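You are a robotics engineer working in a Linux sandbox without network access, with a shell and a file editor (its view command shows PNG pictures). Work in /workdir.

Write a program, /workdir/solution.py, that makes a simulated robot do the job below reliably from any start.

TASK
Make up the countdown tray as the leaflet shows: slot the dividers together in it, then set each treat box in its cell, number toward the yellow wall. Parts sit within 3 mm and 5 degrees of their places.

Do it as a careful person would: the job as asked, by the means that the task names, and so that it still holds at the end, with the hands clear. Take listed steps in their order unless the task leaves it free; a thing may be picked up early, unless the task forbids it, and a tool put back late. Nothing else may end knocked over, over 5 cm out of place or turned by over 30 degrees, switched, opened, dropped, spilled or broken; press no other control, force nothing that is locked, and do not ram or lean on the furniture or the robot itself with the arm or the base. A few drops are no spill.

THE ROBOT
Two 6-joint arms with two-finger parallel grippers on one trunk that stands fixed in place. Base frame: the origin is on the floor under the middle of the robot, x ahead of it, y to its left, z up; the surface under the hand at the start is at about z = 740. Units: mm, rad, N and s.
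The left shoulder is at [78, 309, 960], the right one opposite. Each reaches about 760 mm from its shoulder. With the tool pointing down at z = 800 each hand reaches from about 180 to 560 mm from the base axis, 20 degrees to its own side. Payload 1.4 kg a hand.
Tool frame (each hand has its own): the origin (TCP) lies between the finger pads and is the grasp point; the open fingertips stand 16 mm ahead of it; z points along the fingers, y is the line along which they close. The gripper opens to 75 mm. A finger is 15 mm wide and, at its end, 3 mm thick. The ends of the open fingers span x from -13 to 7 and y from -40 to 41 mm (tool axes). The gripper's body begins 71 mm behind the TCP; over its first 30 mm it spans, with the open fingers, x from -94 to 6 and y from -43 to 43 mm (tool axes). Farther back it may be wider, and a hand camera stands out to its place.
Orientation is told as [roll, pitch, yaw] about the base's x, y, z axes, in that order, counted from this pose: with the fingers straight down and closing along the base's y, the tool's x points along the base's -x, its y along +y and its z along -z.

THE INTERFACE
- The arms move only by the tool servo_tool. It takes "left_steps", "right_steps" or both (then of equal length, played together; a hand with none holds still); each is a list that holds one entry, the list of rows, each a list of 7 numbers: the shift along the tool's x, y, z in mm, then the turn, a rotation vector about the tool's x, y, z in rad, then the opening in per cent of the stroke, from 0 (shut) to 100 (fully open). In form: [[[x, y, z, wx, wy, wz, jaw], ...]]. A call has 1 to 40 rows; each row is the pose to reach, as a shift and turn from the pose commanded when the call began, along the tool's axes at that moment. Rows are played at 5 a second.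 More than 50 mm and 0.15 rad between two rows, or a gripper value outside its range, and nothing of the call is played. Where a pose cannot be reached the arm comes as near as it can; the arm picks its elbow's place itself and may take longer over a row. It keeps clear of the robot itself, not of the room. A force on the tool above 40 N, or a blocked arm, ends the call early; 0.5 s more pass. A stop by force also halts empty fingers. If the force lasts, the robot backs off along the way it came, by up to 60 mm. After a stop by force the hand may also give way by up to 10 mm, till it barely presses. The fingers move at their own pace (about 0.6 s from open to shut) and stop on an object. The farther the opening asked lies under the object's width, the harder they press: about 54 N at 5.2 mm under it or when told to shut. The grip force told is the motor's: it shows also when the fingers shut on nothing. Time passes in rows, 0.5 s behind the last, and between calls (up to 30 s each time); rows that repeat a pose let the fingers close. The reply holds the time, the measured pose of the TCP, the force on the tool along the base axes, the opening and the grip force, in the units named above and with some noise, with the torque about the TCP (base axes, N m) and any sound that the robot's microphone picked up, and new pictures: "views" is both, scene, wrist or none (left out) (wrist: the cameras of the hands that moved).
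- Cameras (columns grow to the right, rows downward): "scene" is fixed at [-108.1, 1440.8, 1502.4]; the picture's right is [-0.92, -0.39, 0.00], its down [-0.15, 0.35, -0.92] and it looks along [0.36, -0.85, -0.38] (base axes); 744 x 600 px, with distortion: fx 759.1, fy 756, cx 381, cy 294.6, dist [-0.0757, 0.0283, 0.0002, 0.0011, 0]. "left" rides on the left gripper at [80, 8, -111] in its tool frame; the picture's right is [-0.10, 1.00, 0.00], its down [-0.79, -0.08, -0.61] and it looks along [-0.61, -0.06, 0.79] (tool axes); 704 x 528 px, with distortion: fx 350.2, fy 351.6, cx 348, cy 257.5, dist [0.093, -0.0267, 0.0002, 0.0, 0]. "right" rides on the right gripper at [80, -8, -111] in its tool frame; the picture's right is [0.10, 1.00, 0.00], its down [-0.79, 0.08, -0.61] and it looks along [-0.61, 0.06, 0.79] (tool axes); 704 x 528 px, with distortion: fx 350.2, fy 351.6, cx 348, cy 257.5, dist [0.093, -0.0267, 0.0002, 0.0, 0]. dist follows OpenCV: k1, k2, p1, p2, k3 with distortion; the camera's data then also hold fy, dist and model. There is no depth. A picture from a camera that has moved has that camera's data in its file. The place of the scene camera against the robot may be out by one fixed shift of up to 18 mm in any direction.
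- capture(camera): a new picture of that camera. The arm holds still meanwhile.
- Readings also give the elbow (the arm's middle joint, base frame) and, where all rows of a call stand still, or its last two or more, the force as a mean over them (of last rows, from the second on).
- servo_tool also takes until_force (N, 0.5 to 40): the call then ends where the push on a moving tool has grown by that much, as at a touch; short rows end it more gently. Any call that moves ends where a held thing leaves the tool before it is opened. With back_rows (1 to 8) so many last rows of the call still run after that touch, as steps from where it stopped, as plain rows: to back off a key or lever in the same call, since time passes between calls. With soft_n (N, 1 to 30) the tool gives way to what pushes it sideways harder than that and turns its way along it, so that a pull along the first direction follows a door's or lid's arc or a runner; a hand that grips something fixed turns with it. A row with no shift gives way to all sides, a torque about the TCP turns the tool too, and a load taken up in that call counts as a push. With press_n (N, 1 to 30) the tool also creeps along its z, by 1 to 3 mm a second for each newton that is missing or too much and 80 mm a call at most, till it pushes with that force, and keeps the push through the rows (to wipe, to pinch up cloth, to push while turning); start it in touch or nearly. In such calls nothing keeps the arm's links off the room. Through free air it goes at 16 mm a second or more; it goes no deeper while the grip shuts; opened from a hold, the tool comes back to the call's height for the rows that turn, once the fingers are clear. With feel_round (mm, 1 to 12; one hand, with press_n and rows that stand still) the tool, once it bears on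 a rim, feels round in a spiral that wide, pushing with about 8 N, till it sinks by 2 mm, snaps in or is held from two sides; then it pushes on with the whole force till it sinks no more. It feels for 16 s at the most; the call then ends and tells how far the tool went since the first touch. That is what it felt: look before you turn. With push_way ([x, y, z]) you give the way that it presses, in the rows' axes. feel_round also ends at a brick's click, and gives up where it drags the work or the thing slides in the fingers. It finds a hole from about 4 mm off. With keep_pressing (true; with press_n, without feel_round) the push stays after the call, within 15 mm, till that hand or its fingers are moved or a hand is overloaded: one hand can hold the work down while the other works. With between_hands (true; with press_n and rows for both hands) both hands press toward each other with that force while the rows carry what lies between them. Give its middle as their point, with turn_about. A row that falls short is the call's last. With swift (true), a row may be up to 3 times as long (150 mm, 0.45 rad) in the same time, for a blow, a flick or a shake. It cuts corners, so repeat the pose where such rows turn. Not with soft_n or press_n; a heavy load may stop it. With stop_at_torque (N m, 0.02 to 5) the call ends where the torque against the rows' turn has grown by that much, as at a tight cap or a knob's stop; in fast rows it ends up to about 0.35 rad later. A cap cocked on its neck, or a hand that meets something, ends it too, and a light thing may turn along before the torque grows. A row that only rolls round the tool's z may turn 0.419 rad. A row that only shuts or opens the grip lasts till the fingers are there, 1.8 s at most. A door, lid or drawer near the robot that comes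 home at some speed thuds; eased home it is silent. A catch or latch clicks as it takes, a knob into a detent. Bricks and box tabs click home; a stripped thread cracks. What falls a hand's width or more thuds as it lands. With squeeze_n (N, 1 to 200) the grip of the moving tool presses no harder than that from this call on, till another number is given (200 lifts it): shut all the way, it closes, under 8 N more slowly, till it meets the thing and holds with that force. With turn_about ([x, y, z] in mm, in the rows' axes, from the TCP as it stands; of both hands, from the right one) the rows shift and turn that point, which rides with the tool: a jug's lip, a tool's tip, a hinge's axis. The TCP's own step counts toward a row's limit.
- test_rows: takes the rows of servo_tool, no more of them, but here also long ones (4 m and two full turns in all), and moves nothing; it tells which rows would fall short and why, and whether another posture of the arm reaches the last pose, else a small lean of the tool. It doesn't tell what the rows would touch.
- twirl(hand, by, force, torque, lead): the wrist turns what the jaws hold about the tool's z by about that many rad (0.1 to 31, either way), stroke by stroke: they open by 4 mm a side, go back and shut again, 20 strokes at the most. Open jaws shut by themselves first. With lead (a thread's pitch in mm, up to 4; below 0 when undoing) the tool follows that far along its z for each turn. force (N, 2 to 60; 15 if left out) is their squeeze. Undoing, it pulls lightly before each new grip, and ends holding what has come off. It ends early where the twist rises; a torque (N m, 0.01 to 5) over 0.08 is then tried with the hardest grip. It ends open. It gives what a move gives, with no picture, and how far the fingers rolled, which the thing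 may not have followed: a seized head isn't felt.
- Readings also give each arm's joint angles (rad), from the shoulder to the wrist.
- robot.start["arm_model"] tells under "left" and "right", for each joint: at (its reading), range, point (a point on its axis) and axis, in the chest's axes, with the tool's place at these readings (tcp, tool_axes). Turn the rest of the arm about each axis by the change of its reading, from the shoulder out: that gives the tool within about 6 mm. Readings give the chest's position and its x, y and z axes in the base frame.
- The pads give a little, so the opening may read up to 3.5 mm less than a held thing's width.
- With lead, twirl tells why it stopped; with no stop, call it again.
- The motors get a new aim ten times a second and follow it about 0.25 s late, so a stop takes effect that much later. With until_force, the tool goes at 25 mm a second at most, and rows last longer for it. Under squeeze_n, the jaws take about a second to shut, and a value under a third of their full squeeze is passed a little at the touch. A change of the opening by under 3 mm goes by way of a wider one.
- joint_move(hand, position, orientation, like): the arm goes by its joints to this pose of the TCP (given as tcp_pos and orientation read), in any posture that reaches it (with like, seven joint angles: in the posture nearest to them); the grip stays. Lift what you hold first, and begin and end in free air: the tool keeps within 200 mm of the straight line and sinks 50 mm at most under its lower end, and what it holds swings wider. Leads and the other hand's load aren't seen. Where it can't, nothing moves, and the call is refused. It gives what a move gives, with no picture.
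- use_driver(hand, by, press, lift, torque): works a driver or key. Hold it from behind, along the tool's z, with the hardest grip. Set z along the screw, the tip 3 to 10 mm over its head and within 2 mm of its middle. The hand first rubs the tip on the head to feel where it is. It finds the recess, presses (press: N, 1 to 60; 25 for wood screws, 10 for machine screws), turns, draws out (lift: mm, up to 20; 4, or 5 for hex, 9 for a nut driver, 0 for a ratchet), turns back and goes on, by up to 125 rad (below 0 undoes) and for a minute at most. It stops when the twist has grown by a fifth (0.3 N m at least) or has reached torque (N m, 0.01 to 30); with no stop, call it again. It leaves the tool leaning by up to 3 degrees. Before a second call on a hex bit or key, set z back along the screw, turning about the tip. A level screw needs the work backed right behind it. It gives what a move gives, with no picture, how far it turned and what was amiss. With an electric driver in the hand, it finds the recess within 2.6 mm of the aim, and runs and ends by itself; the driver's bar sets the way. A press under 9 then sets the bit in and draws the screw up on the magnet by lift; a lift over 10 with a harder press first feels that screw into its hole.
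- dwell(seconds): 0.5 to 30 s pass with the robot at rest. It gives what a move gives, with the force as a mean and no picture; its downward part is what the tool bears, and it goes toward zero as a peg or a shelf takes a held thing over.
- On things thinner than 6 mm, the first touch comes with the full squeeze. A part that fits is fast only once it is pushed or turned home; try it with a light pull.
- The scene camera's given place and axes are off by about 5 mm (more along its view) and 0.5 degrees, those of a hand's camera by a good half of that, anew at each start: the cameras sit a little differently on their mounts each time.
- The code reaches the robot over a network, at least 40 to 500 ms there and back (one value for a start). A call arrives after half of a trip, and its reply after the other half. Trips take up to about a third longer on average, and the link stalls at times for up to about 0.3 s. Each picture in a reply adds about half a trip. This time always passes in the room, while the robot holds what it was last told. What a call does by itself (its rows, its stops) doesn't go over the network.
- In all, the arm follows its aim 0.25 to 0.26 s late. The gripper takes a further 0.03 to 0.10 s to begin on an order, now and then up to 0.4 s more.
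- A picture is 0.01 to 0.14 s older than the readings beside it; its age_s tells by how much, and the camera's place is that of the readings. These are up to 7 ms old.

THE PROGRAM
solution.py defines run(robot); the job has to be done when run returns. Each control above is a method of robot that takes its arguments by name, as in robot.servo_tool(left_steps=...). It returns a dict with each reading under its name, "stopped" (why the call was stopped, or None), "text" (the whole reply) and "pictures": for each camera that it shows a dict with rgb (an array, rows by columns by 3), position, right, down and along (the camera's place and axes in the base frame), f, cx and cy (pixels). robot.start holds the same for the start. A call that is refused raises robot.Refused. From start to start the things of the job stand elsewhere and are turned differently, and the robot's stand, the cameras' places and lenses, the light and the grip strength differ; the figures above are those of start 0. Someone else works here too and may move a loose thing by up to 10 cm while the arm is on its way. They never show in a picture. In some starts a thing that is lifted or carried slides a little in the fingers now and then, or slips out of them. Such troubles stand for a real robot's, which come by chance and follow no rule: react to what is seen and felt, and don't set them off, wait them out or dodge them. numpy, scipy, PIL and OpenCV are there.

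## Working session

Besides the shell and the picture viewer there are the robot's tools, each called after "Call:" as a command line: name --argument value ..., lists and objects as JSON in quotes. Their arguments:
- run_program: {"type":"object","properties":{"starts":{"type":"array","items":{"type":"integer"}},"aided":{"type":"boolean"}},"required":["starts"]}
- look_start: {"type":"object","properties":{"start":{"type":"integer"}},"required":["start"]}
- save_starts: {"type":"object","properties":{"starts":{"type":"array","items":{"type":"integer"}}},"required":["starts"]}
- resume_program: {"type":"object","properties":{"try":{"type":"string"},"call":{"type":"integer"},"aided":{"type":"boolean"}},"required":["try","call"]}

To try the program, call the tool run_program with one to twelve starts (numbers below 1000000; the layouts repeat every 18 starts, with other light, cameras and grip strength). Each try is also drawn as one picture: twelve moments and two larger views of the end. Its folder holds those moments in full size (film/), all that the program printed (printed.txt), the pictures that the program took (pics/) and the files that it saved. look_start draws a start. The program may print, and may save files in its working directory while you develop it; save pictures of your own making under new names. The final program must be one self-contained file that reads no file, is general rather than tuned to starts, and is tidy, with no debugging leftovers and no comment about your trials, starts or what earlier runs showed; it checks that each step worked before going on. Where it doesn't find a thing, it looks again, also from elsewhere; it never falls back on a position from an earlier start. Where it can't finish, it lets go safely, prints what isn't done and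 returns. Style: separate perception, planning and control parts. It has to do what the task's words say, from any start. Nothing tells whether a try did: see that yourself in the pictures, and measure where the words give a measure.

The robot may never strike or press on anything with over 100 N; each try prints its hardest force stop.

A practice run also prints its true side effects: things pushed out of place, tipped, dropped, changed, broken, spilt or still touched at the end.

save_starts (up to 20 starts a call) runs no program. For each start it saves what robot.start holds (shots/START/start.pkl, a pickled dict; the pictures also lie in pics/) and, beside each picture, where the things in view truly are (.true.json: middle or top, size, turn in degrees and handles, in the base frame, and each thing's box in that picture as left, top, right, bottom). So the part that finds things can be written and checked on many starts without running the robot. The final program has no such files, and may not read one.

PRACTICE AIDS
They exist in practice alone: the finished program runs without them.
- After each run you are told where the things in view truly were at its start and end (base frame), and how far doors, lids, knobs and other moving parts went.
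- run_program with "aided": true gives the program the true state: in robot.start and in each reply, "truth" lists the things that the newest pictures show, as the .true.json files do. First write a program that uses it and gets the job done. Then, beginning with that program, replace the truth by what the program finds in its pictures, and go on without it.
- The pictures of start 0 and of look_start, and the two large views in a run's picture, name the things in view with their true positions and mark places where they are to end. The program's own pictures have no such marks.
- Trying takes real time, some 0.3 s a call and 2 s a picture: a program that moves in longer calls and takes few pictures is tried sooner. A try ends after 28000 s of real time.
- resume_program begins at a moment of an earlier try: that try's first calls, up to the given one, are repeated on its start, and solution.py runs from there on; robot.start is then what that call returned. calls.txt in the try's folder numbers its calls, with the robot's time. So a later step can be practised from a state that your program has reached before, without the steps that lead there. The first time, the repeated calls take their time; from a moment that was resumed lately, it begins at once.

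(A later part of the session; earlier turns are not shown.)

```bash
cd /workdir; cat src/p8_task.py
```

```text
# ======================================================================================
# The task
# ======================================================================================

DIVIDER_FEET = np.array([(DIVIDER[0][0], 0, 0), (DIVIDER[1][0], 0, 0)])
CELL_TRIALS = ((0, 0), (0, 0), (0, 0), (-2, 0), (2, 0), (0, 2), (0, -2))
MISSES_BEFORE_DOUBT = 2                              # then the tray is sought anew from above
DETOUR_COST = 2.0
ATTEMPTS = 7


# ---- Dividers ---------------------------------------------------------------------------------

def search_divider(worker, part):
    for view in worker.search_views(part.lost_at):
        worker.note_rack([view])
        if part.pose is not None:
            return
    raise DeadEnd("it is not to be seen")


def take_divider(worker, part, grasp):
    """Lift a divider out of the rack, or out of grooves in which it does not sit right."""
    def sighted(covariance):
        view = worker.look()
        fit = fit_divider(view, inverse(view.camera) @ part.pose, covariance, part.colour)
        dbg("   rack", fit.inliers, len(fit.errors), (view.camera @ fit.pose)[:3, 3])  # DEV
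        return view, fit

    arm = worker.arm
    arm.opening = ON_DIVIDER.opening
    worker.travel(shift(z=35) @ part.pose @ grasp, exact=True)
    view, fit = sighted(spread((2, 1, 0.3), (1, 0.2, 0.5)))
    if fit.inliers < 25:
        part.lose(part.pose[:3, 3])
        raise Setback("it is not where it was seen")
    part.pose = shift(z=part.pose[2, 3]) @ flat(view.camera @ fit.pose)
    arm.approach(part.pose @ grasp, 25, 2.0)
    worker.close_on(part, ON_DIVIDER, inverse(grasp))
    part.held = part.gripped = arm.model.mount @ sighted(spread((1, 0.7, 0.2), (1, 0.2, 0.7)))[1].pose
    dbg("   gripped", pose_step(grasp @ part.held) * [1, 1, 1, 57, 57, 57])  # DEV
    worker.lift(TRAY[1][2] + 8 if worker.scene.in_tray(part.pose) else 18)


def to_and_fro(width):
    return (width, -width, 0) if width else (0,)


def slot_divider(worker, part, place):
    """Dip the near end into its groove, lower the far end, and push it home. An end that misses feels sideways."""
    def tool_at(*where):
        return worker.scene.tray @ place @ tilted_divider(*where) @ inverse(part.held)

    def feet():
        dbg("      feet", apply(inverse(worker.scene.tray @ place) @ arm.pose @ part.held, DIVIDER_FEET).ravel())  # DEV
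        return apply(inverse(worker.scene.tray @ place) @ arm.pose @ part.held, DIVIDER_FEET)

    def near_end_enters():
        arm.glide(tool_at(0.5, 0, RIM - 8, DIVIDER_TILT))
        near = feet()[0]
        for width in (0, 2, 2.5, 4):
            dbg("     near", width)  # DEV
            inward = -1.3 if near[2] < RIM - 4 else 0.5
            arm.glide(*(tool_at(inward, sideways, RIM - 8, 0.9 * DIVIDER_TILT) for sideways in to_and_fro(width)), speed=5)
            near = feet()[0]
            if near[2] < RIM - 4 and near[0] < DIVIDER[0][0] + 0.6:
                return True
        return False

    def far_end_enters():
        for swing in (0, 1.2 * DEG, 2.2 * DEG):
            dbg("     far", swing / DEG)  # DEV
            arm.glide(*(tool_at(-1.3, 0, RIM - 12, 1.4 * DEG, angle) for angle in to_and_fro(swing)), speed=3 if swing else 10)
            if feet()[1, 2] < RIM - 4:
                return True
        return False

    arm = worker.arm
    for misses in range(5):
        if misses == MISSES_BEFORE_DOUBT:
            worker.seek_tray()
        worker.hover(place @ tilted_divider(0.5, 0, RIM + 10, DIVIDER_TILT))
        if not worker.reaches(worker.scene.tray @ place):
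            raise Setback("it has turned too far in the fingers")
        arm.settle(tool_at(0.5, 0, RIM + 4, DIVIDER_TILT), apply(part.held, DIVIDER_FEET), 0.9)
        feet()  # DEV
        if near_end_enters() and far_end_enters():
            arm.glide(tool_at(0, 0, -2.5, 0))
            if feet()[:, 2].max() < 10:
                return
        say("   missed")  # DEV
        worker.lift(TRAY[1][2] + 6)
    raise Setback("it does not enter its grooves")


def check_divider(worker, part, place):
    """See from the side whether a divider has gone all the way down."""
    seat = worker.scene.tray @ place
    for pose in plan_side_views(worker.scene, worker.arm.model, worker.arm.pose, seat):
        worker.travel(pose)
        view = worker.look()
        if view.on_board:
            break
    fit = fit_seated_divider(view, worker.scene.tray @ place, part.colour)
    say("   divider", fit.inliers, len(fit.errors), apply(inverse(worker.scene.tray @ place) @ fit.place, DIVIDER_FEET).ravel())  # DEV
    if fit.inliers < 25:
        part.lose(seat[:3, 3])
        raise Setback("it does not show in its grooves")
    part.pose, part.seated = fit.place, worker.scene.sits_right(part, fit.place)
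    if not part.seated:
        raise Setback("it stands proud of its grooves")


def place_divider(worker, part):
    if part.pose is None:
        search_divider(worker, part)
    move = plan_divider(worker.scene, worker.models, part)
    if move is None:
        raise Setback("it is out of reach")
    dbg("  plan", move.hand, "%.1f" % move.cost, "pitch", round(math.asin(-move.grasp[2, 0]) / DEG))  # DEV
    place = part.place @ turn(z=move.flip)
    worker.use(move.hand)
    take_divider(worker, part, move.grasp)
    slot_divider(worker, part, place)
    part.pose = worker.scene.tray @ place
    worker.let_go(ON_DIVIDER.release)
    check_divider(worker, part, place)


# ---- Treat boxes ---------------------------------------------------------------------------------

def spot_box(scene, view, part):
    """The best fit of a box anywhere in a picture, or None: it may sit in a free cell, stand on the table, or have fallen."""
    in_cells = [fit_seated_box(view, scene.tray @ other.place, part.colour) for other in scene.boxes if not other.seated]
    fits = [fit for fit in in_cells if seated_fit_is_good(fit) and fit.knob > 0.1]
    fits += [fit for fit in [find_box(view, part.colour)] if fit and not scene.in_tray(fit.place, 18)]
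    fits += filter(None, [find_fallen_box(view, part.colour, scene.tray)])
    dbg("   spot", [(round(fit.support, 2), fit.fallen, fit.place[:3, 3].round()) for fit in fits])  # DEV
    return max(fits, key=lambda fit: fit.support - 0.12 * fit.fallen, default=None)


def study_box(worker, part, pose):
    """Look at the ends of a box that seems to have fallen to this pose, till it is plain how it lies; gives a fit or None."""
    say("STUDY", pose[:3, 3], pose[:3, 2])  # DEV
    middles, agreed = [(pose @ MIDDLE)[:3, 3]], None
    for view in worker.close_views(middles[0], 220, pose[:3, 2]):
        fit = spot_box(worker.scene, view, part)
        if fit is not None and not fit.fallen:
            return fit
        if fit is not None:
            middles.append((fit.place @ MIDDLE)[:3, 3])
            say("   study", middles[-1], fit.place[:3, 2], fit.sure, fit.inliers, fit.rival, np.array(fit.lid))  # DEV
            if np.linalg.norm(middles[:-1] - middles[-1], axis=1).min() < 12:
                agreed = fit
                if fit.sure:
                    break
    return agreed


def search_box(worker, part):
    say("SEARCH", part.name, part.lost_at)  # DEV
    for view in worker.search_views(part.lost_at):
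        fit = spot_box(worker.scene, view, part)
        if fit is not None and fit.fallen:
            fit = study_box(worker, part, fit.place)
        if fit is not None:
            part.pose, part.lost_at, part.seated = fit.place, None, worker.scene.sits_right(part, fit.place)
            say("   found", part.pose[:3, 3], part.pose[:3, 2], part.seated)  # DEV
            return
    raise DeadEnd("it is not to be seen")


def sight_box(scene, view, part):
    """Fit a box in a picture from close by; if it is not plainly as it was seen before, seek it in the whole picture."""
    if stands(part.pose):
        fit = refit_box(view, part.pose, part.colour)
        dbg("   box shown %.2f sup %.2f col %.2f knob %.2f lead %.2f" % (fit.shown, fit.support, fit.colour, fit.knob, fit.knob_lead), pose_step(inverse(part.pose) @ fit.place) * [1, 1, 1, 57, 57, 57])  # DEV
        good = box_fit_is_good(fit)
    else:
        fit = refit_fallen_box(view, part.pose, part.colour)
        dbg("   fallen shown %.2f sup %.2f col %.2f" % (fit.shown, fit.support, fit.colour), pose_step(inverse(part.pose) @ fit.place) * [1, 1, 1, 57, 57, 57])  # DEV
        good = fallen_fit_is_good(fit, scene.tray)
    if good and fit.support > 0.9:
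        return fit
    other = spot_box(scene, view, part)
    if good and (other is None or other.support < fit.support + 0.15):
        return fit
    return None if other is None or other.fallen else other


def reach_box(worker, part, detour_cost):
    """Bring the better hand close to a box, and see it from there; gives the move."""
    scene = worker.scene
    for _ in range(5):
        move = plan_box(scene, worker.models, part, detour_cost)
        if lean(part.pose) > 25 * DEG:
            move = cheapest([move, plan_righting(scene, worker.models, part)])
        if move is None:
            part.lost_at = part.pose[:3, 3]
            raise Setback("it is out of reach")
        (dbg if stands(part.pose) else say)("  plan", move.hand, move.grip.opening, "%.1f" % move.cost, "pitch", round(math.asin(-move.grasp[2, 0]) / DEG), move.goal is not None and move.goal[:3, 2:].T.ravel())  # DEV
        worker.use(move.hand).opening = move.grip.opening
        worker.travel(backed_off(part.pose @ move.grasp))
        fit = sight_box(scene, worker.look(), part)
        if fit is None:
            part.lose(part.pose[:3, 3])
            raise Setback("it is not where it was seen")
        change, part.pose = pose_step(inverse(part.pose) @ fit.place), fit.place
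        if np.linalg.norm(change[:3]) < 10 and np.linalg.norm(change[3:]) < 9 * DEG:
            return move
        say("MOVED", part.name, change * [1, 1, 1, 57, 57, 57])  # DEV
    raise Setback("it does not stay where it was seen")


def take_box(worker, part, move):
    arm = worker.arm
    arm.approach(part.pose @ move.grasp, 45)
    held = inverse(arm.pose) @ part.pose
    held[1, 3] -= (held @ move.grasp)[1, 3]          # the closing fingers centre the box
    worker.close_on(part, move.grip, held)
    if worker.scene.in_tray(part.pose, 40):
        worker.lift(TRAY_FLOOR + BOX[1][2] + 7)


def seat_box(worker, part):
    """Lower a box into its cell; if it lands on an edge, lift it and aim anew."""
    def tool_at(height, offset=(0, 0)):
        return worker.scene.tray @ part.place @ shift(*offset, height) @ inverse(part.held)

    def height():
        dbg("      box", pose_step(inverse(worker.scene.tray @ part.place) @ arm.pose @ part.held) * [1, 1, 1, 57, 57, 57])  # DEV
        return worker.foot(worker.scene.tray @ part.place)[2]

    arm = worker.arm
    for misses, offset in enumerate(CELL_TRIALS):
        if misses == MISSES_BEFORE_DOUBT:
            worker.seek_tray()
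        worker.hover(part.place @ shift(z=BOX[1][2] + 9))
        if not worker.reaches(worker.scene.tray @ part.place):
            raise Setback("it has turned too far in the fingers")
        arm.glide(tool_at(RIM + 8, offset), tool_at(RIM - 7, offset), speed=20)
        if height() < RIM - 3.5:
            arm.glide(tool_at(-1.5), speed=25)
            if height() < 8:
                arm.approach(tool_at(0.5), 12, 1.3)
                return
        say("   missed")  # DEV
        worker.lift(TRAY_FLOOR + BOX[1][2] + 7)
    raise Setback("it does not enter its cell")


def check_box(worker, view, part):
    """Note whether a picture shows a box right in its cell; if not, it has to be sought."""
    seat = worker.scene.tray @ part.place
    fit = fit_seated_box(view, seat, part.colour)
    part.seated = seated_fit_is_good(fit) and worker.scene.sits_right(part, fit.place)
    (dbg if part.seated else say)("   seated", part.colour, "shown %.2f sup %.2f col %.2f knob %.2f" % (fit.shown, fit.support, fit.colour, fit.knob), pose_step(inverse(seat) @ fit.place) * [1, 1, 1, 57, 57, 57])  # DEV
    part.lose(seat[:3, 3])


def place_box(worker, part):
    """Take a box to its cell; if it has to be stood up or taken anew on the way, set it down on a free place."""
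    if part.pose is None or part.lost_at is not None:
        search_box(worker, part)
    if not part.seated and worker.scene.blocked(part):
        raise DeadEnd("another box lies in its way")
    detour_cost = DETOUR_COST
    for _ in range(0 if part.seated else 6):
        move = reach_box(worker, part, detour_cost)
        take_box(worker, part, move)
        if move.goal is None:
            seat_box(worker, part)
            part.pose = worker.scene.tray @ part.place
            worker.let_go(ON_KNOB.release)
            check_box(worker, worker.look(), part)
            return
        detour_cost *= 2 if stands(part.pose) else 1
        worker.set_down(move.goal)


# ---- The whole job ---------------------------------------------------------------------------------

def persist(worker, step, part):
    """Try a step for a part until it sits in its place; tells whether it does."""
    for _ in range(ATTEMPTS):
        say(part.name)  # DEV
        try:
            worker.free_hand()
            step(worker, part)
        except Setback as setback:
            print(f"The {part.name}: {setback}.")
            say("SETBACK", setback)  # DEV
            worker.scene.failures += [worker.arm.pose] if worker.arm else []
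            if isinstance(setback, DeadEnd):
                break
        if part.seated:
            break
    return part.seated


def inspect(worker):
    """Look over the whole tray once more."""
    view = next(worker.search_views(apply(worker.scene.tray, (0, 0, BOX[1][2]))))
    for part in worker.scene.boxes:
        if part.seated:
            check_box(worker, view, part)


def make_up_tray(worker):
    scene = worker.scene
    worker.survey()
    for part in scene.boxes:
        if part.pose is None:
            with contextlib.suppress(Setback):
                search_box(worker, part)
    if all(persist(worker, place_divider, part) for part in scene.dividers):
        for last_round in (False, True):
            for part in scene.boxes:
                if not part.seated:
                    persist(worker, place_box, part)
            if not last_round:
                worker.free_hand()
                inspect(worker)


def run(robot):
    worker = Worker(robot)
    for step in (make_up_tray, Worker.free_hand, Worker.park):
        try:
            step(worker)
        except Setback as setback:
            print(f"Stopped: {setback}.")
    left = [part.name for part in worker.scene.dividers + worker.scene.boxes if not part.seated]
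    print("Not in place: " + ", ".join(left) + "." if left else "The tray is made up.")
```

```bash
cd /workdir; cat src/p1_geometry.py src/p2_job.py src/p3_arm.py
```

```text
"""Make up the countdown tray: slot the four dividers in, then set the nine treat boxes in their cells.

The arms' readings are too coarse for the fits, so every hand picture is matched against the known
shapes (mat, tray, fingers, parts). That tells where the hand truly is and how it holds a part.
All places are in the board frame: origin on the mat under the tray's middle, x away from the
yellow wall, y toward the divider rack, z up. Units: mm, rad, N.

Parts of this file: geometry, the job, arm model, perception, planning, control, the task.
"""
import collections
import contextlib
import itertools
import math

import cv2
import numpy as np

# ======================================================================================
# Geometry
# ======================================================================================

EYE = np.eye(3)
DOWN = np.diag([-1.0, 1.0, -1.0])
DEG = math.pi / 180


def rotation(vector):
    return cv2.Rodrigues(np.asarray(vector, float))[0]


def rotation_vector(matrix):
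    skew_part = np.array([matrix[2, 1] - matrix[1, 2], matrix[0, 2] - matrix[2, 0], matrix[1, 0] - matrix[0, 1]]) / 2
    sine, cosine = np.linalg.norm(skew_part), (np.trace(matrix) - 1) / 2
    if sine < 1e-6:
        return skew_part if cosine > 0 else cv2.Rodrigues(np.ascontiguousarray(matrix))[0].ravel()
    return skew_part * math.atan2(sine, cosine) / sine


def frame(axes=EYE, origin=(0, 0, 0)):
    pose = np.eye(4)
    pose[:3, :3], pose[:3, 3] = axes, origin
    return pose


def squared_up(axes):
    """The rotation that is nearest to these rounded axes."""
    left, _, right = np.linalg.svd(axes)
    return left @ right


def shift(x=0.0, y=0.0, z=0.0):
    return frame(EYE, (x, y, z))


def turn(x=0.0, y=0.0, z=0.0):
    return frame(rotation((x, y, z)))


def inverse(pose):
    return frame(pose[:3, :3].T, -pose[:3, :3].T @ pose[:3, 3])


def apply(pose, points):
    return np.asarray(points, float) @ pose[:3, :3].T + pose[:3, 3]


def step_pose(step):
    """Pose of a six-number step: shift, then rotation vector."""
    return frame(rotation(step[3:]), step[:3])


def pose_step(pose):
    return np.r_[pose[:3, 3], rotation_vector(pose[:3, :3])]


def adjoint(pose):
    """Carries a small step from the axes of `pose` into the axes that `pose` is given in."""
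    axes, (x, y, z) = pose[:3, :3], pose[:3, 3]
    cross = np.array([[0, -z, y], [z, 0, -x], [-y, x, 0]])
    return np.block([[axes, cross @ axes], [np.zeros((3, 3)), axes]])


def spread(millimetres, degrees):
    """Covariance of a pose from standard deviations, one for all axes or one for each."""
    return np.diag(np.r_[np.broadcast_to(millimetres, 3), np.broadcast_to(degrees, 3) * DEG] ** 2)


def heading(pose):
    return math.atan2(pose[1, 0], pose[0, 0])


def flat(pose):
    """The level pose on the mat that has this pose's place and heading."""
    return shift(*pose[:2, 3]) @ turn(z=heading(pose))


def lean(pose):
    return math.acos(min(1.0, max(-1.0, pose[2, 2])))


def wrap(angle):
    return (angle + math.pi) % (2 * math.pi) - math.pi


def unit(vectors):
    return vectors / np.maximum(np.linalg.norm(vectors, axis=-1, keepdims=True), 1e-9)


def hand_pose(position, yaw, pitch):
    """Tool pose with its camera looking along `yaw` and the fingers tipped that way by `pitch`."""
    return frame(rotation((0, 0, yaw)) @ rotation((0, -pitch, 0)) @ DOWN, position)


def corners(low, high):
    return np.array(list(itertools.product(*zip(low, high))), float)


def points_along(start, end, spacing, margin=0.0):
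    """Evenly spaced points on a line, and its direction at each."""
    start, end = np.asarray(start, float), np.asarray(end, float)
    length = np.linalg.norm(end - start)
    count = max(1, int((length - 2 * margin) / spacing))
    way = (end - start) / length
    distances = margin + (np.arange(count) + 0.5) * (length - 2 * margin) / count
    return start + distances[:, None] * way, np.tile(way, (count, 1))


def ray_hits_block(eye, points, low, high):
    """Which sight lines from `eye` to `points` pass through the block between `low` and `high`."""
    rays = points - eye
    rays = np.where(np.abs(rays) < 1e-9, 1e-9, rays)
    first, second = (np.asarray(low) - eye) / rays, (np.asarray(high) - eye) / rays
    enter, leave = np.minimum(first, second).max(1), np.maximum(first, second).min(1)
    return (enter < leave) & (leave > 0) & (enter < 1)


# ======================================================================================
# The job: shapes and colours of the things, and the leaflet's steps
# ======================================================================================

MAT_HEIGHT = 746.0                                   # of the mat's top, in the robot's base frame
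TABLE = -6.0
MAT = ((-115.0, -450.0, TABLE), (185.0, 350.0, 0.0))
TABLE_TOP = ((-375.0, -675.0, -100.0), (425.0, 575.0, TABLE))
LEAFLET = ((190.0, -330.0, TABLE), (425.0, 250.0, 270.0))
GRID_PITCH = 10.0
RACK = (125.0, 167.0, 209.0, 251.0)                  # y of the places in the mat's divider rack

# Each thing's own frame has its origin in the middle of its underside; a box's number lies toward -x.
TRAY = ((-84.5, -84.5, 0.0), (84.5, 84.5, 32.0))
LINER = ((-78.0, -78.0, 4.0), (78.0, 78.0, 31.0))                  # the room inside the tray
TRAY_FLOOR = 4.0
RIM = TRAY[1][2] - TRAY_FLOOR                        # height of the tray's rim over a seated part's underside
CELL_PITCH = 53.0
DIVIDER = ((-80.5, -1.5, 0.0), (80.5, 1.5, 28.0))
DIVIDER_BEVEL = 1.6                                  # of its lower corners
BOX = ((-23.5, -23.5, 0.0), (23.5, 23.5, 42.5))
KNOB_X, KNOB_RADIUS, KNOB_TOP = 11.5, 7.0, 57.5
KNOB = ((KNOB_X - KNOB_RADIUS, -KNOB_RADIUS, BOX[1][2]), (KNOB_X + KNOB_RADIUS, KNOB_RADIUS, KNOB_TOP))


def cell(row, column):
    return shift(row * CELL_PITCH, column * CELL_PITCH, TRAY_FLOOR)


DIVIDER_STEPS = [("black", cell(0.5, 0) @ turn(z=90 * DEG)), ("black", cell(-0.5, 0) @ turn(z=90 * DEG)),
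                 ("purple", cell(0, -0.5)), ("purple", cell(0, 0.5))]
BOX_STEPS = {"green": cell(1, -1), "white": cell(1, 0), "orange": cell(1, 1),
             "red": cell(0, -1), "yellow": cell(0, 0), "purple": cell(0, 1),
             "black": cell(-1, -1), "pink": cell(-1, 0), "teal": cell(-1, 1)}

# Shares of red and green in per cent, and the range of lightness, all counted from the grey of the mat.
COLOURS = [("black", 36.3, 31.5, 0.08, 0.45), ("purple", 35.4, 21.4, 0.2, 0.9), ("green", 35.8, 45.6, 0.25, 1.0),
           ("orange", 57.0, 30.0, 0.35, 1.1), ("orange", 52.5, 30.5, 0.7, 1.1), ("red", 61.0, 20.0, 0.25, 0.85),
           ("pink", 41.5, 28.6, 0.45, 1.1), ("pink", 39.6, 29.3, 1.0, 1.5), ("teal", 20.0, 39.7, 0.25, 0.95),
           ("white", 35.8, 33.1, 0.8, 1.5), ("white", 34.0, 33.2, 1.35, 2.0),
           ("yellow", 46.5, 38.2, 0.45, 1.3), ("yellow", 43.5, 38.2, 0.8, 1.5), ("yellow", 40.6, 38.2, 1.0, 1.7),
           ("wood", 41.8, 33.9, 0.5, 1.5), ("wood", 46.0, 33.0, 0.25, 0.8), ("grey", 33.3, 33.3, 0.4, 1.15)]

# ======================================================================================
# Arm model: kinematics, and the readings' errors as learnt from the pictures
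# ======================================================================================

SIDE = {"left": 1, "right": -1}
UPPER_ARM, FOREARM, FOREARM_BEND = 264.0, math.hypot(60, 245), math.atan2(60, 245)
SHOULDER_OFFSET, WRIST_LINK, HAND_LENGTH, HAND_OFFSET = 20.0, 74.0, 166.3, 44.0
JOINT_LOW = np.array([-2.583, -1.536, FOREARM_BEND, -1.536, 0.035, -2.059])
JOINT_HIGH = np.array([3.019, 2.059, 3.054, 1.536, 3.107, 2.059])
BACKLASH = 0.0025                                    # play of the first joint, to either side


def arm_root(hand):
    return shift(60.0, 300.0 * SIDE[hand], 960.0)


def forward(hand, joints):
    """Tool pose in the frame of the arm's root."""
    side = SIDE[hand]
    upper, fore, wrist = joints[1], joints[1] + joints[2] - FOREARM_BEND, joints[1] + joints[2] + joints[3]
    link, across = np.array([math.sin(wrist), 0, math.cos(wrist)]), np.array([math.cos(wrist), 0, -math.sin(wrist)])
    centre = WRIST_LINK * link + [SHOULDER_OFFSET + UPPER_ARM * math.sin(upper) + FOREARM * math.sin(fore), 0,
                                  UPPER_ARM * math.cos(upper) + FOREARM * math.cos(fore)]
    z = math.sin(joints[4]) * link + [0, -side * math.cos(joints[4]), 0]
    axes = rotation(-side * joints[5] * z) @ np.array([across, np.cross(z, across), z]).T
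    return turn(z=-side * joints[0]) @ frame(axes, centre + HAND_LENGTH * z + HAND_OFFSET * axes[:, 0])


def backward(hand, pose, least_bend=0.0):
    """Joint angles for a tool pose in the frame of the arm's root; one that is too far is drawn in at its height."""
    side = SIDE[hand]
    centre = pose[:3, 3] - HAND_LENGTH * pose[:3, 2] - HAND_OFFSET * pose[:3, 0]
    azimuth = math.atan2(centre[1], centre[0])
    x, _, z = (rotation((0, 0, -azimuth)) @ pose[:3, :3]).T
    wrist = math.atan2(z[0], z[2]) % (2 * math.pi)
    out = math.hypot(centre[0], centre[1]) - WRIST_LINK * math.sin(wrist) - SHOULDER_OFFSET
    up = centre[2] - WRIST_LINK * math.cos(wrist)
    out = min(out, math.sqrt(max(UPPER_ARM ** 2 + FOREARM ** 2 + 2 * UPPER_ARM * FOREARM * math.cos(least_bend) - up ** 2, 0)))
    cosine = min(1.0, max(-1.0, (out ** 2 + up ** 2 - UPPER_ARM ** 2 - FOREARM ** 2) / (2 * UPPER_ARM * FOREARM)))
    bend = math.acos(cosine)
    upper = math.atan2(out, up) - math.atan2(FOREARM * math.sin(bend), UPPER_ARM + FOREARM * cosine)
    across = np.array([math.cos(wrist), 0, -math.sin(wrist)])
    roll = -side * math.atan2(np.cross(across, x) @ z, across @ x)
    elbow = bend + FOREARM_BEND
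    return np.array([-side * azimuth, upper, elbow, wrist - upper - elbow, math.acos(min(1.0, max(-1.0, -side * z[1]))), roll])


def within_range(joints):
    return np.clip(joints, JOINT_LOW + [0.01, 0.01, 0.12, 0.01, 0.01, 0.01], JOINT_HIGH - 0.01)


def joint_margin(joints):
    """How far the nearest joint is from the end of its range; a straight elbow counts as one."""
    margins = np.minimum(joints - JOINT_LOW, JOINT_HIGH - joints)
    margins[2] -= 0.25
    return float(margins.min())


def gravity_levers(hand, joints):
    """Rough share of the arm's weight that each of the joints 2 to 5 bears."""
    hand_mass = apply(forward(hand, np.r_[0.0, joints[1:]]), (-HAND_OFFSET, 0, -110))
    elbow = SHOULDER_OFFSET + UPPER_ARM * math.sin(joints[1])
    wrist = elbow + FOREARM * math.sin(joints[1] + joints[2] - FOREARM_BEND)
    return np.array([(hand_mass[0] + 0.7 * elbow) / 700, (hand_mass[0] - elbow) / 250,
                     (hand_mass[0] - wrist) / 100, -SIDE[hand] * hand_mass[1] / 50])


class ArmModel:
    """Kalman filter that learns where a hand truly is in the board frame, given the joints' readings."""

    ROOT, OFFSETS, SAG, MOUNT, PLAY, LOCAL = slice(0, 6), slice(6, 11), slice(11, 15), slice(15, 21), 21, slice(22, 28)
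    LOCAL_SPREAD = spread(0.5, 0.1)

    def __init__(self, hand, mount):
        self.hand, self.mount = hand, mount
        self.root = shift(z=-MAT_HEIGHT) @ arm_root(hand)
        self.state = np.zeros(28)
        self.state[4], self.state[self.SAG] = -1.2 * DEG, np.array([0.65, 0.2, 0.45, 0.5]) * DEG
        deviations = np.r_[30, 30, 4, np.array([0.5, 0.6, 3]) * DEG, np.array([1, 1.5, 2, 2.5, 2.5]) * DEG,
                           np.full(4, 0.3 * DEG), np.full(3, 1.0), np.full(3, 0.3 * DEG), BACKLASH]
        self.covariance = np.diag(np.r_[deviations ** 2, np.diag(self.LOCAL_SPREAD)])

    def tool(self, joints, state=None):
        state = self.state if state is None else state
        true = joints + np.r_[state[self.PLAY], state[self.OFFSETS]] + np.r_[0, state[self.SAG] * gravity_levers(self.hand, joints), 0]
        return (self.root @ step_pose(state[self.ROOT]) @ forward(self.hand, true)
                @ step_pose(state[self.MOUNT]) @ step_pose(state[self.LOCAL]))

    def joints_for(self, pose, rounds=3):
        """Readings at which the tool truly has this pose; fewer rounds give a rougher answer."""
        to_root = inverse(self.root @ step_pose(self.state[self.ROOT]))
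        wanted = backward(self.hand, to_root @ pose, least_bend=0.2)
        joints = wanted - np.r_[0, self.state[self.OFFSETS]]
        for _ in range(rounds):
            joints = joints + wanted - backward(self.hand, to_root @ self.tool(joints))
        return joints

    def _sensitivity(self, joints, state):
        back = inverse(self.tool(joints, state))
        return np.stack([pose_step(back @ self.tool(joints, state + 1e-4 * way)) / 1e-4 for way in np.eye(len(state))], 1)

    def camera(self, joints):
        """Expected camera pose, and its covariance in the camera's axes."""
        change = adjoint(inverse(self.mount)) @ self._sensitivity(joints, self.state)
        return self.tool(joints) @ self.mount, change @ self.covariance @ change.T

    def moved(self, before, after, centred):
        """Let the short-lived errors fade over a move; `centred` if it ended with a dither."""
        keep = math.exp(-np.abs(after - before).max() / 0.25 - 0.05)
        scale = np.ones(len(self.state))
        scale[self.PLAY], scale[self.LOCAL] = 0.0, keep
        play = 0.0 if centred else np.clip(self.state[self.PLAY] - (after[0] - before[0]), -BACKLASH, BACKLASH)
        self.state *= scale
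        self.state[self.PLAY] = play
        self.covariance *= np.outer(scale, scale)
        self.covariance[self.PLAY, self.PLAY] = (0.7 * BACKLASH) ** 2
        self.covariance[self.LOCAL, self.LOCAL] += (1 - keep ** 2) * self.LOCAL_SPREAD

    def observe(self, joints, camera, covariance):
        """Take in a measured camera pose with its covariance in the camera's axes."""
        measured = camera @ inverse(self.mount)
        noise = adjoint(self.mount) @ covariance @ adjoint(self.mount).T + spread(0.1, 0.03)
        state = self.state
        for _ in range(2):
            change = self._sensitivity(joints, state)
            gain = self.covariance @ change.T @ np.linalg.inv(change @ self.covariance @ change.T + noise)
            surprise = pose_step(inverse(self.tool(joints, state)) @ measured) + change @ (state - self.state)
            state = self.state + gain @ surprise
        self.state, self.covariance = state, self.covariance - gain @ change @ self.covariance
```

```bash
cd /workdir; cat src/p4_see.py
```

```text
# ======================================================================================
# Perception: matching known shapes to a picture
# ======================================================================================

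class View:
    """One picture of a hand camera. `camera` is its pose in the board frame, once that is known."""

    def __init__(self, picture, cast):
        self.rgb, self.cast = picture["rgb"].astype(np.float32), cast
        self.size = np.array(self.rgb.shape[1::-1])
        self.focal = np.array([picture["f"], picture.get("fy", picture["f"])])
        self.centre = np.array([picture["cx"], picture["cy"]])
        self.distortion = np.array(picture.get("dist", np.zeros(5)), float)
        self.level = float(np.percentile(self.rgb[::4, ::4].sum(-1), 70))
        self.hidden = np.zeros(self.rgb.shape[:2], np.uint8)       # pixels that the hand covers
        self.camera = self.palette = self.labels = None
        self.on_board, self.tray_edges = False, 0                  # whether the mat was matched, and how much of the tray

    def project(self, points):
        """Pixels of points given in the camera's frame."""
        plane = points[..., :2] / np.maximum(points[..., 2:], 1e-3)
        square = np.minimum((plane ** 2).sum(-1, keepdims=True), 3.0)
        k1, k2, p1, p2, k3 = self.distortion
        skew = 2 * plane * (plane @ [p2, p1])[..., None] + square * [p2, p1]
        return (plane * (1 + square * (k1 + square * (k2 + square * k3))) + skew) * self.focal + self.centre

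    def rays(self, pixels):
        """Sight lines, in the camera's frame, of these pixels."""
        matrix = np.array([[self.focal[0], 0, self.centre[0]], [0, self.focal[1], self.centre[1]], [0, 0, 1]])
        plane = cv2.undistortPoints(np.asarray(pixels, float).reshape(-1, 1, 2), matrix, self.distortion).reshape(-1, 2)
        return np.c_[plane, np.ones(len(plane))]

    def inside(self, pixels, margin=2):
        """Which pixels lie in the picture and beside the hand."""
        nearest = np.clip(np.round(pixels), 0, self.size - 1).astype(int)
        return ((pixels >= margin) & (pixels <= self.size - 1 - margin)).all(-1) & (self.hidden[nearest[..., 1], nearest[..., 0]] == 0)

    def shows(self, points, margin=2):
        return (points[..., 2] > 20) & self.inside(self.project(points), margin)

    def balanced(self, colours):
        """Colours without the camera's cast. Where red is overexposed, it is made up from green and blue."""
        even = colours / (3 * self.cast)
        even[..., 0] = np.maximum(even[..., 0], (colours[..., 0] > 248) * (1.8 * even[..., 1] - 0.8 * even[..., 2]))
        return even

    def sample(self, pixels, image=None):
        if not pixels.size:
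            return np.zeros(pixels.shape[:-1] + (3,))
        places = pixels.reshape(len(pixels), -1, 2).astype(np.float32)
        values = cv2.remap(self.rgb if image is None else image, places, None, cv2.INTER_LINEAR, borderMode=cv2.BORDER_REPLICATE)
        return values.reshape(*pixels.shape[:-1], -1)


class Profiles:
    """Colours across a shape's edges. `pose` takes the shape's points into the camera's frame."""

    def __init__(self, view, pose, points, ways, reach):
        shown = view.shows(apply(pose, points), 4)
        self.view, self.points, self.ways, self.reach = view, points[shown], ways[shown], reach
        self.pixels = view.project(apply(pose, self.points))
        along = unit(view.project(apply(pose, self.points + 0.1 * self.ways)) - self.pixels)
        self.normals = along[:, ::-1] * [1, -1]
        across, beside = np.arange(-reach - 3, reach + 4), np.array([-1.5, 0, 1.5])
        places = (self.pixels[:, None, None] + across[:, None, None] * self.normals[:, None, None]
                  + beside[:, None] * along[:, None, None])
        self.colours = view.sample(places).mean(2)
        self.light, self.even = self.colours.sum(-1), view.balanced(self.colours)
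        self.warmth = (self.even[..., 0] - self.even[..., 2]) / (self.light + 10)

    def at(self, values, offset):
        """A profile's values `offset` pixels along the normal from each place that is searched."""
        return values[:, 3 + offset:values.shape[1] - 3 + offset]

    def slope(self, values):
        return self.at(values, 1) - self.at(values, -1) + 0.4 * (self.at(values, 2) - self.at(values, -2))

    def matches(self, strength, allowed, least, weight=1.0):
        """The strongest allowed peak of each profile, as rows of point, normal, pixel and weight."""
        peaks = (strength[:, 1:-1] >= strength[:, :-2]) & (strength[:, 1:-1] >= strength[:, 2:]) & allowed[:, 1:-1]
        nearness = 1 - 0.3 * (np.arange(1 - self.reach, self.reach) / self.reach) ** 2
        rows, best = np.arange(len(strength)), (strength[:, 1:-1] * peaks * nearness).argmax(1) + 1
        before, top, after = (strength[rows, best + step] for step in (-1, 0, 1))
        offset = best - self.reach + np.clip((before - after) / np.minimum(2 * (before - 2 * top + after), -1e-6), -0.5, 0.5)
        pixels = self.pixels + self.normals * offset[:, None]
        found = peaks[rows, best - 1] & (top > least) & self.view.inside(pixels, 4)
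        return np.c_[self.points, self.normals, pixels, np.broadcast_to(weight, len(rows))][found]


class Fit:
    """Pose of a shape in the camera's frame, fitted to its edges, starting from an expected pose.

    `find_edges(pose, reach)` gives the matches within `reach` pixels. Covariances are in the shape's axes.
    """

    def __init__(self, view, expected, covariance, find_edges, reaches, start=None):
        self.view, self.pose = view, expected if start is None else start
        prior = np.linalg.inv(covariance)
        for reach in reaches:
            self.matches = find_edges(self.pose, reach)
            scale = max(reach / 3, 0.7)
            for _ in range(3):
                self.errors, change = self._linearise()
                weights = self.matches[:, 7] / (1 + (self.errors / scale) ** 2) ** 2 / scale ** 2
                self.information = (change * weights[:, None]).T @ change
                pull = change.T @ (weights * self.errors) - prior @ pose_step(inverse(expected) @ self.pose)
                self.pose = self.pose @ step_pose(np.linalg.solve(self.information + prior, pull))
        self.covariance = np.linalg.inv(self.information + prior)
        self.inliers = int((np.abs(self.errors) < 0.8).sum())
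        self.share = self.inliers / max(len(self.errors), 1)

    def _linearise(self):
        points, normals, found = self.matches[:, :3], self.matches[:, 3:5], self.matches[:, 5:7]
        seen = apply(self.pose, points)
        pixels = self.view.project(seen)
        slopes = np.stack([((self.view.project(seen + 0.01 * axis) - pixels) * normals).sum(1) / 0.01
                           for axis in self.pose[:3, :3].T], 1)
        return ((found - pixels) * normals).sum(1), np.hstack([slopes, np.cross(points, slopes)])


def reaches_from(pixels):
    """Search widths that narrow down from this many pixels."""
    reaches = [int(min(max(pixels, 4), 45))]
    while reaches[-1] > 4:
        reaches.append(max(4, int(reaches[-1] * 0.6)))
    return reaches + [3, 3, 2]


def block_edges(eye, block, spacing, faces_seen=1, margin=1.5):
    """Points on those edges of a block that bound one face seen from `eye` (its outline) or two (its creases).

    On the outline the profiles' normals point into the block.
    """
    bounds = np.array(block, float)
    seen = np.array([eye < bounds[0], eye > bounds[1]])
    points, ways = [np.zeros((0, 3))], [np.zeros((0, 3))]
    for axis, end_a, end_b in itertools.product(range(3), (0, 1), (0, 1)):
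        a, b = (axis + 1) % 3, (axis + 2) % 3
        if int(seen[end_a, a]) + int(seen[end_b, b]) == faces_seen:
            line = bounds.copy()
            line[:, a], line[:, b] = bounds[end_a, a], bounds[end_b, b]
            if np.cross(line[1] - line[0], line[0] - eye) @ (bounds.mean(0) - line[0]) < 0:
                line = line[::-1]
            along, way = points_along(*line, spacing, min(margin, 0.3 * np.ptp(line[:, axis])))
            points.append(along)
            ways.append(way)
    return np.vstack(points), np.vstack(ways)


def join(lines):
    points, ways = zip(*lines)
    return np.vstack(points), np.vstack(ways)


# ---- The board: mat outline, tray outline and the mat's grid --------------------------

def _board_lines():
    (x0, y0, _), (x1, y1, _) = MAT
    ring = [(x0, y0, 0), (x0, y1, 0), (x1, y1, 0), (x1, y0, 0), (x0, y0, 0)]
    x0, y0, x1, y1 = x0 + GRID_PITCH, y0 + GRID_PITCH, x1 - GRID_PITCH, y1 - GRID_PITCH
    grid = ([points_along((x, y0, 0), (x, y1, 0), GRID_PITCH) for x in np.arange(x0, x1 + 1, GRID_PITCH)]
            + [points_along((x0, y, 0), (x1, y, 0), GRID_PITCH) for y in np.arange(y0, y1 + 1, GRID_PITCH)])
    return join([points_along(a, b, 8, 3) for a, b in zip(ring, ring[1:])]), join(grid)


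MAT_OUTLINE, MAT_GRID = _board_lines()
MAT_WARMTH = 0.06                                    # the grey mat stays below this, wood and card lie above


def mat_border_matches(view, pose, points, ways, reach):
    """Edges with the grey mat on one side and wood or card on the other."""
    across = Profiles(view, pose, points, ways, reach)
    on_mat = (across.at(across.warmth, -3) < MAT_WARMTH) & (across.at(across.light, -3) > 0.45 * view.level)
    on_wood = np.maximum(across.at(across.warmth, 2), across.at(across.warmth, 3)) > MAT_WARMTH + 0.015
    return across.matches(across.slope(across.even[..., 0] - across.even[..., 2]), on_mat & on_wood, 18, 0.2)


def grid_matches(view, pose, points, ways, reach):
    """Thin bright lines on the mat, where they lie far enough apart in the picture."""
    across = Profiles(view, pose, points, ways, reach)
    neighbours = view.project(apply(pose, across.points + GRID_PITCH * across.ways[:, [1, 0, 2]]))
    light, at = across.light, across.at
    ridge = 2 * at(light, 0) + at(light, 1) + at(light, -1) - 2 * at(light, 2) - 2 * at(light, -2)
    plain = ((np.abs(((neighbours - across.pixels) * across.normals).sum(1)) > max(6, 2.1 * reach))
             & (light.min(1) > 0.45 * view.level) & (np.ptp(across.even, axis=2) < 1.3 * MAT_WARMTH * light).all(1))
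    even = np.abs(at(light, 3) - at(light, -3)) < 0.5 * ridge
    return across.matches(ridge / (at(light, 0) + 1), even & plain[:, None], 0.035, 0.2)


def fit_board(view, camera, covariance, tray=None):
    """Fit the mat, starting from an expected camera pose with its covariance in the camera's axes.

    Where the tray's pose is not known yet, the tray stands at the origin and is fitted along.
    """
    to_tray = np.eye(4) if tray is None else inverse(tray)

    def find_edges(pose, reach):
        eye = inverse(pose)[:3, 3]

        def unhidden(points, ways):
            free = ~ray_hits_block(apply(to_tray, eye), apply(to_tray, points), (-88, -88, -1), (88, 88, 34))
            return points[free], ways[free]

        borders = [unhidden(*MAT_OUTLINE)] + ([block_edges(eye, TRAY, 4)] if tray is None else [])
        found = [mat_border_matches(view, pose, *join(borders), reach)]
        if reach <= (3 if tray is None else 10):
            found.append(grid_matches(view, pose, *unhidden(*MAT_GRID), reach))
        return np.vstack(found)

    deviations = np.sqrt(np.diag(covariance))
    pixels = 3.5 * view.focal[0] * (deviations[:3].max() / max(camera[2, 3], 100) + deviations[3:].max())
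    return Fit(view, inverse(camera), adjoint(camera) @ (4 * covariance) @ adjoint(camera).T, find_edges, reaches_from(pixels))


def board_fit_is_good(fit):
    return fit.inliers >= 100 and fit.share >= 0.7


def guess_cast(view, camera):
    """The camera's colour cast, from the cooler half of the table in front of the robot: that is the grey mat."""
    x, y = np.meshgrid(np.arange(400, 681, 5.0), np.arange(-350, 351, 5.0))
    seen = apply(inverse(camera), np.c_[x.ravel(), y.ravel(), np.zeros(x.size)])
    colours = view.sample(view.project(seen[view.shows(seen)]), cv2.blur(view.rgb, (3, 3)))
    colours = colours[(colours.sum(1) > 0.6 * view.level) & (colours.min(1) < 235)]
    if len(colours) < 300:
        return view.cast
    shares = colours / colours.sum(1, keepdims=True)
    cool = np.argsort(shares[:, 0] - shares[:, 2])[len(shares) // 10:len(shares) // 3]
    return np.median(shares[cool], axis=0)


def board_template(cell, yaw):
    """The table from above, centred on the tray: positive where it is grey, negative where it is wood or card."""
    x, y = np.meshgrid(np.arange(-400, 401, cell), np.arange(-700, 701, cell), indexing="ij")
    local = np.stack([x, y], -1) @ rotation((0, 0, yaw))[:2, :2]

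    def within(block, margin=0):
        return ((local > np.array(block[0][:2]) - margin) & (local < np.array(block[1][:2]) + margin)).all(-1)

    zones = (within(TRAY), within(TRAY, 20), within(MAT), within(LEAFLET), within(TABLE_TOP))
    return np.select(zones, (-3, 0, 1, 0, -1), 0).astype(np.float32)


def guess_board(view, camera):
    """Likely camera poses in the board frame, best first. The arm's readings may be some degrees off in tilt."""
    cell, blurred = 10.0, cv2.blur(view.rgb, (5, 5))
    x, y = np.meshgrid(np.arange(0, 1101, cell), np.arange(-1100, 1101, cell), indexing="ij")
    templates = {yaw: board_template(cell, yaw) for yaw in np.arange(-12, 13, 4) * DEG}
    guesses = []
    for roll, pitch in itertools.product(np.arange(-6, 7, 2) * DEG, repeat=2):
        tilted = frame(rotation((roll, pitch, 0)) @ camera[:3, :3], camera[:3, 3])
        seen = apply(inverse(tilted), np.stack([x, y, np.zeros(x.shape)], -1))
        colours = view.balanced(view.sample(view.project(seen), blurred))
        light = colours.sum(-1)
        grey = (np.ptp(colours, axis=-1) < MAT_WARMTH * light) & (light > 0.5 * view.level)
        wood = (colours[..., 0] - colours[..., 2] > (MAT_WARMTH + 0.015) * light) & (light > 0.4 * view.level)
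        area = (seen[..., 2] / np.linalg.norm(seen, axis=-1) > 0.5) * (camera[2, 3] / np.linalg.norm(seen, axis=-1)) ** 3
        evidence = ((grey * 1.0 - wood) * view.shows(seen) * area).astype(np.float32)
        scores = np.array([cv2.matchTemplate(evidence, template, cv2.TM_CCORR) for template in templates.values()])
        yaw, row, column = np.unravel_index(scores.argmax(), scores.shape)
        board = shift(x[row, column] + 400, y[row, column] + 700) @ turn(z=list(templates)[yaw])
        guesses.append((scores.max() - 2e3 * (roll ** 2 + pitch ** 2), inverse(board) @ tilted))
    return [pose for _, pose in sorted(guesses, key=lambda guess: -guess[0])[:8]]


def find_board(view, camera):
    """Fit of the mat with the tray on it, anywhere in a picture; None if they do not show."""
    fits = []
    for guess in guess_board(view, camera):
        fit = fit_board(view, inverse(fit_board(view, guess, spread(8, 2)).pose), spread(2, 0.5))
        found = fit.matches[np.abs(fit.errors) < 0.8]
        on_sides, on_ends = (np.isin(found[:, axis], np.array(MAT)[:, axis]).sum() for axis in (0, 1))
        on_tray = (found[:, 2] > 1).sum()
        fit.counts = (fit.inliers, len(fit.errors), on_sides, on_ends, on_tray)  # DEV
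        if board_fit_is_good(fit) and fit.inliers >= 300 and on_sides >= 30 and on_ends + on_tray >= 40:
            fits.append((fit.inliers + 5 * (on_sides + on_ends + on_tray), fit))
    return max(fits, key=lambda scored: scored[0], default=(0, None))[1]


# ---- The hand itself --------------------------------------------------------------------

FINGER_FACE, FINGER_TIP = 7.5, 11.7                  # x and z of the finger's corner that the camera sees
FINGER_BACKS = ((2.0, 6.0, 8.3, 21.3), (2.6, 6.5, 8.8, 21.7))      # thickness of either finger ...
FINGER_LEVELS = (8.7, -13.3, -19.3, -50.3)                         # ... at these z
FINGER_SECTIONS = ((12.2, -8, 2.6), (-16, -20, 7), (-54, -55, 23.5), (-71, -90, 23.5))    # z, least x and thickness


def finger_lines(hand, gap):
    """Points on the outline of the fingers' backs and tips, with normals that point off the fingers."""
    backs, tips = [], []
    for way, thickness in zip((-SIDE[hand], SIDE[hand]), FINGER_BACKS):
        knots = [(FINGER_FACE, way * (gap / 2 + y), z) for y, z in zip(thickness, FINGER_LEVELS)][::way]
        backs += [points_along(*knots[:2], 2), points_along(*knots[2:], 2)]
        middle = way * (gap / 2 + 1.1)
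        tips.append(points_along((FINGER_FACE, middle - 0.5, FINGER_TIP), (FINGER_FACE, middle + 0.5, FINGER_TIP), 0.24))
    return join(backs), join(tips)


def fit_fingers(view, hand, gap, mount, covariance):
    """Fit the open fingers: this gives the camera's true place on the hand."""
    backs, tips = finger_lines(hand, gap)

    def find_edges(pose, reach):
        found = []
        for (points, ways), weight in ((backs, 0.3), (tips, 1.0))[:1 if reach > 12 else 2]:
            across = Profiles(view, pose, points, ways, reach)
            dark = (across.at(across.light, -3) < 0.75 * view.level) & (np.abs(across.at(across.warmth, -3)) < 0.13)
            found.append(across.matches(across.slope(across.light), dark, 80, weight))
        return np.vstack(found)

    return Fit(view, inverse(mount), covariance, find_edges, (30, 20, 13, 12, 10, 5, 3, 2, 2))


def hand_mask(view, hand, gap, mount, margin):
    """Pixels that the hand covers, with `margin` pixels to spare."""
    mask = np.zeros(view.rgb.shape[:2], np.uint8)
    solids = [corners((-94, -43, -125), (8, 43, -71))]
    for way in (-1, 1):
        rings = [corners((far, way * gap / 2, z), (FINGER_FACE, way * (gap / 2 + thickness), z)) for z, far, thickness in FINGER_SECTIONS]
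        solids += [np.vstack(pair) for pair in zip(rings, rings[1:])]
    slider = SIDE[hand] * (gap / 2 + 23.5)
    solids.append(corners((-20, slider, -77), (8, slider - SIDE[hand] * 58, -66)))
    for solid in solids:
        pixels = view.project(apply(inverse(mount), solid))
        cv2.fillConvexPoly(mask, cv2.convexHull(np.round(pixels).astype(np.int32)), 1)
    return cv2.dilate(mask, np.ones((2 * margin + 1, 2 * margin + 1), np.uint8))
```

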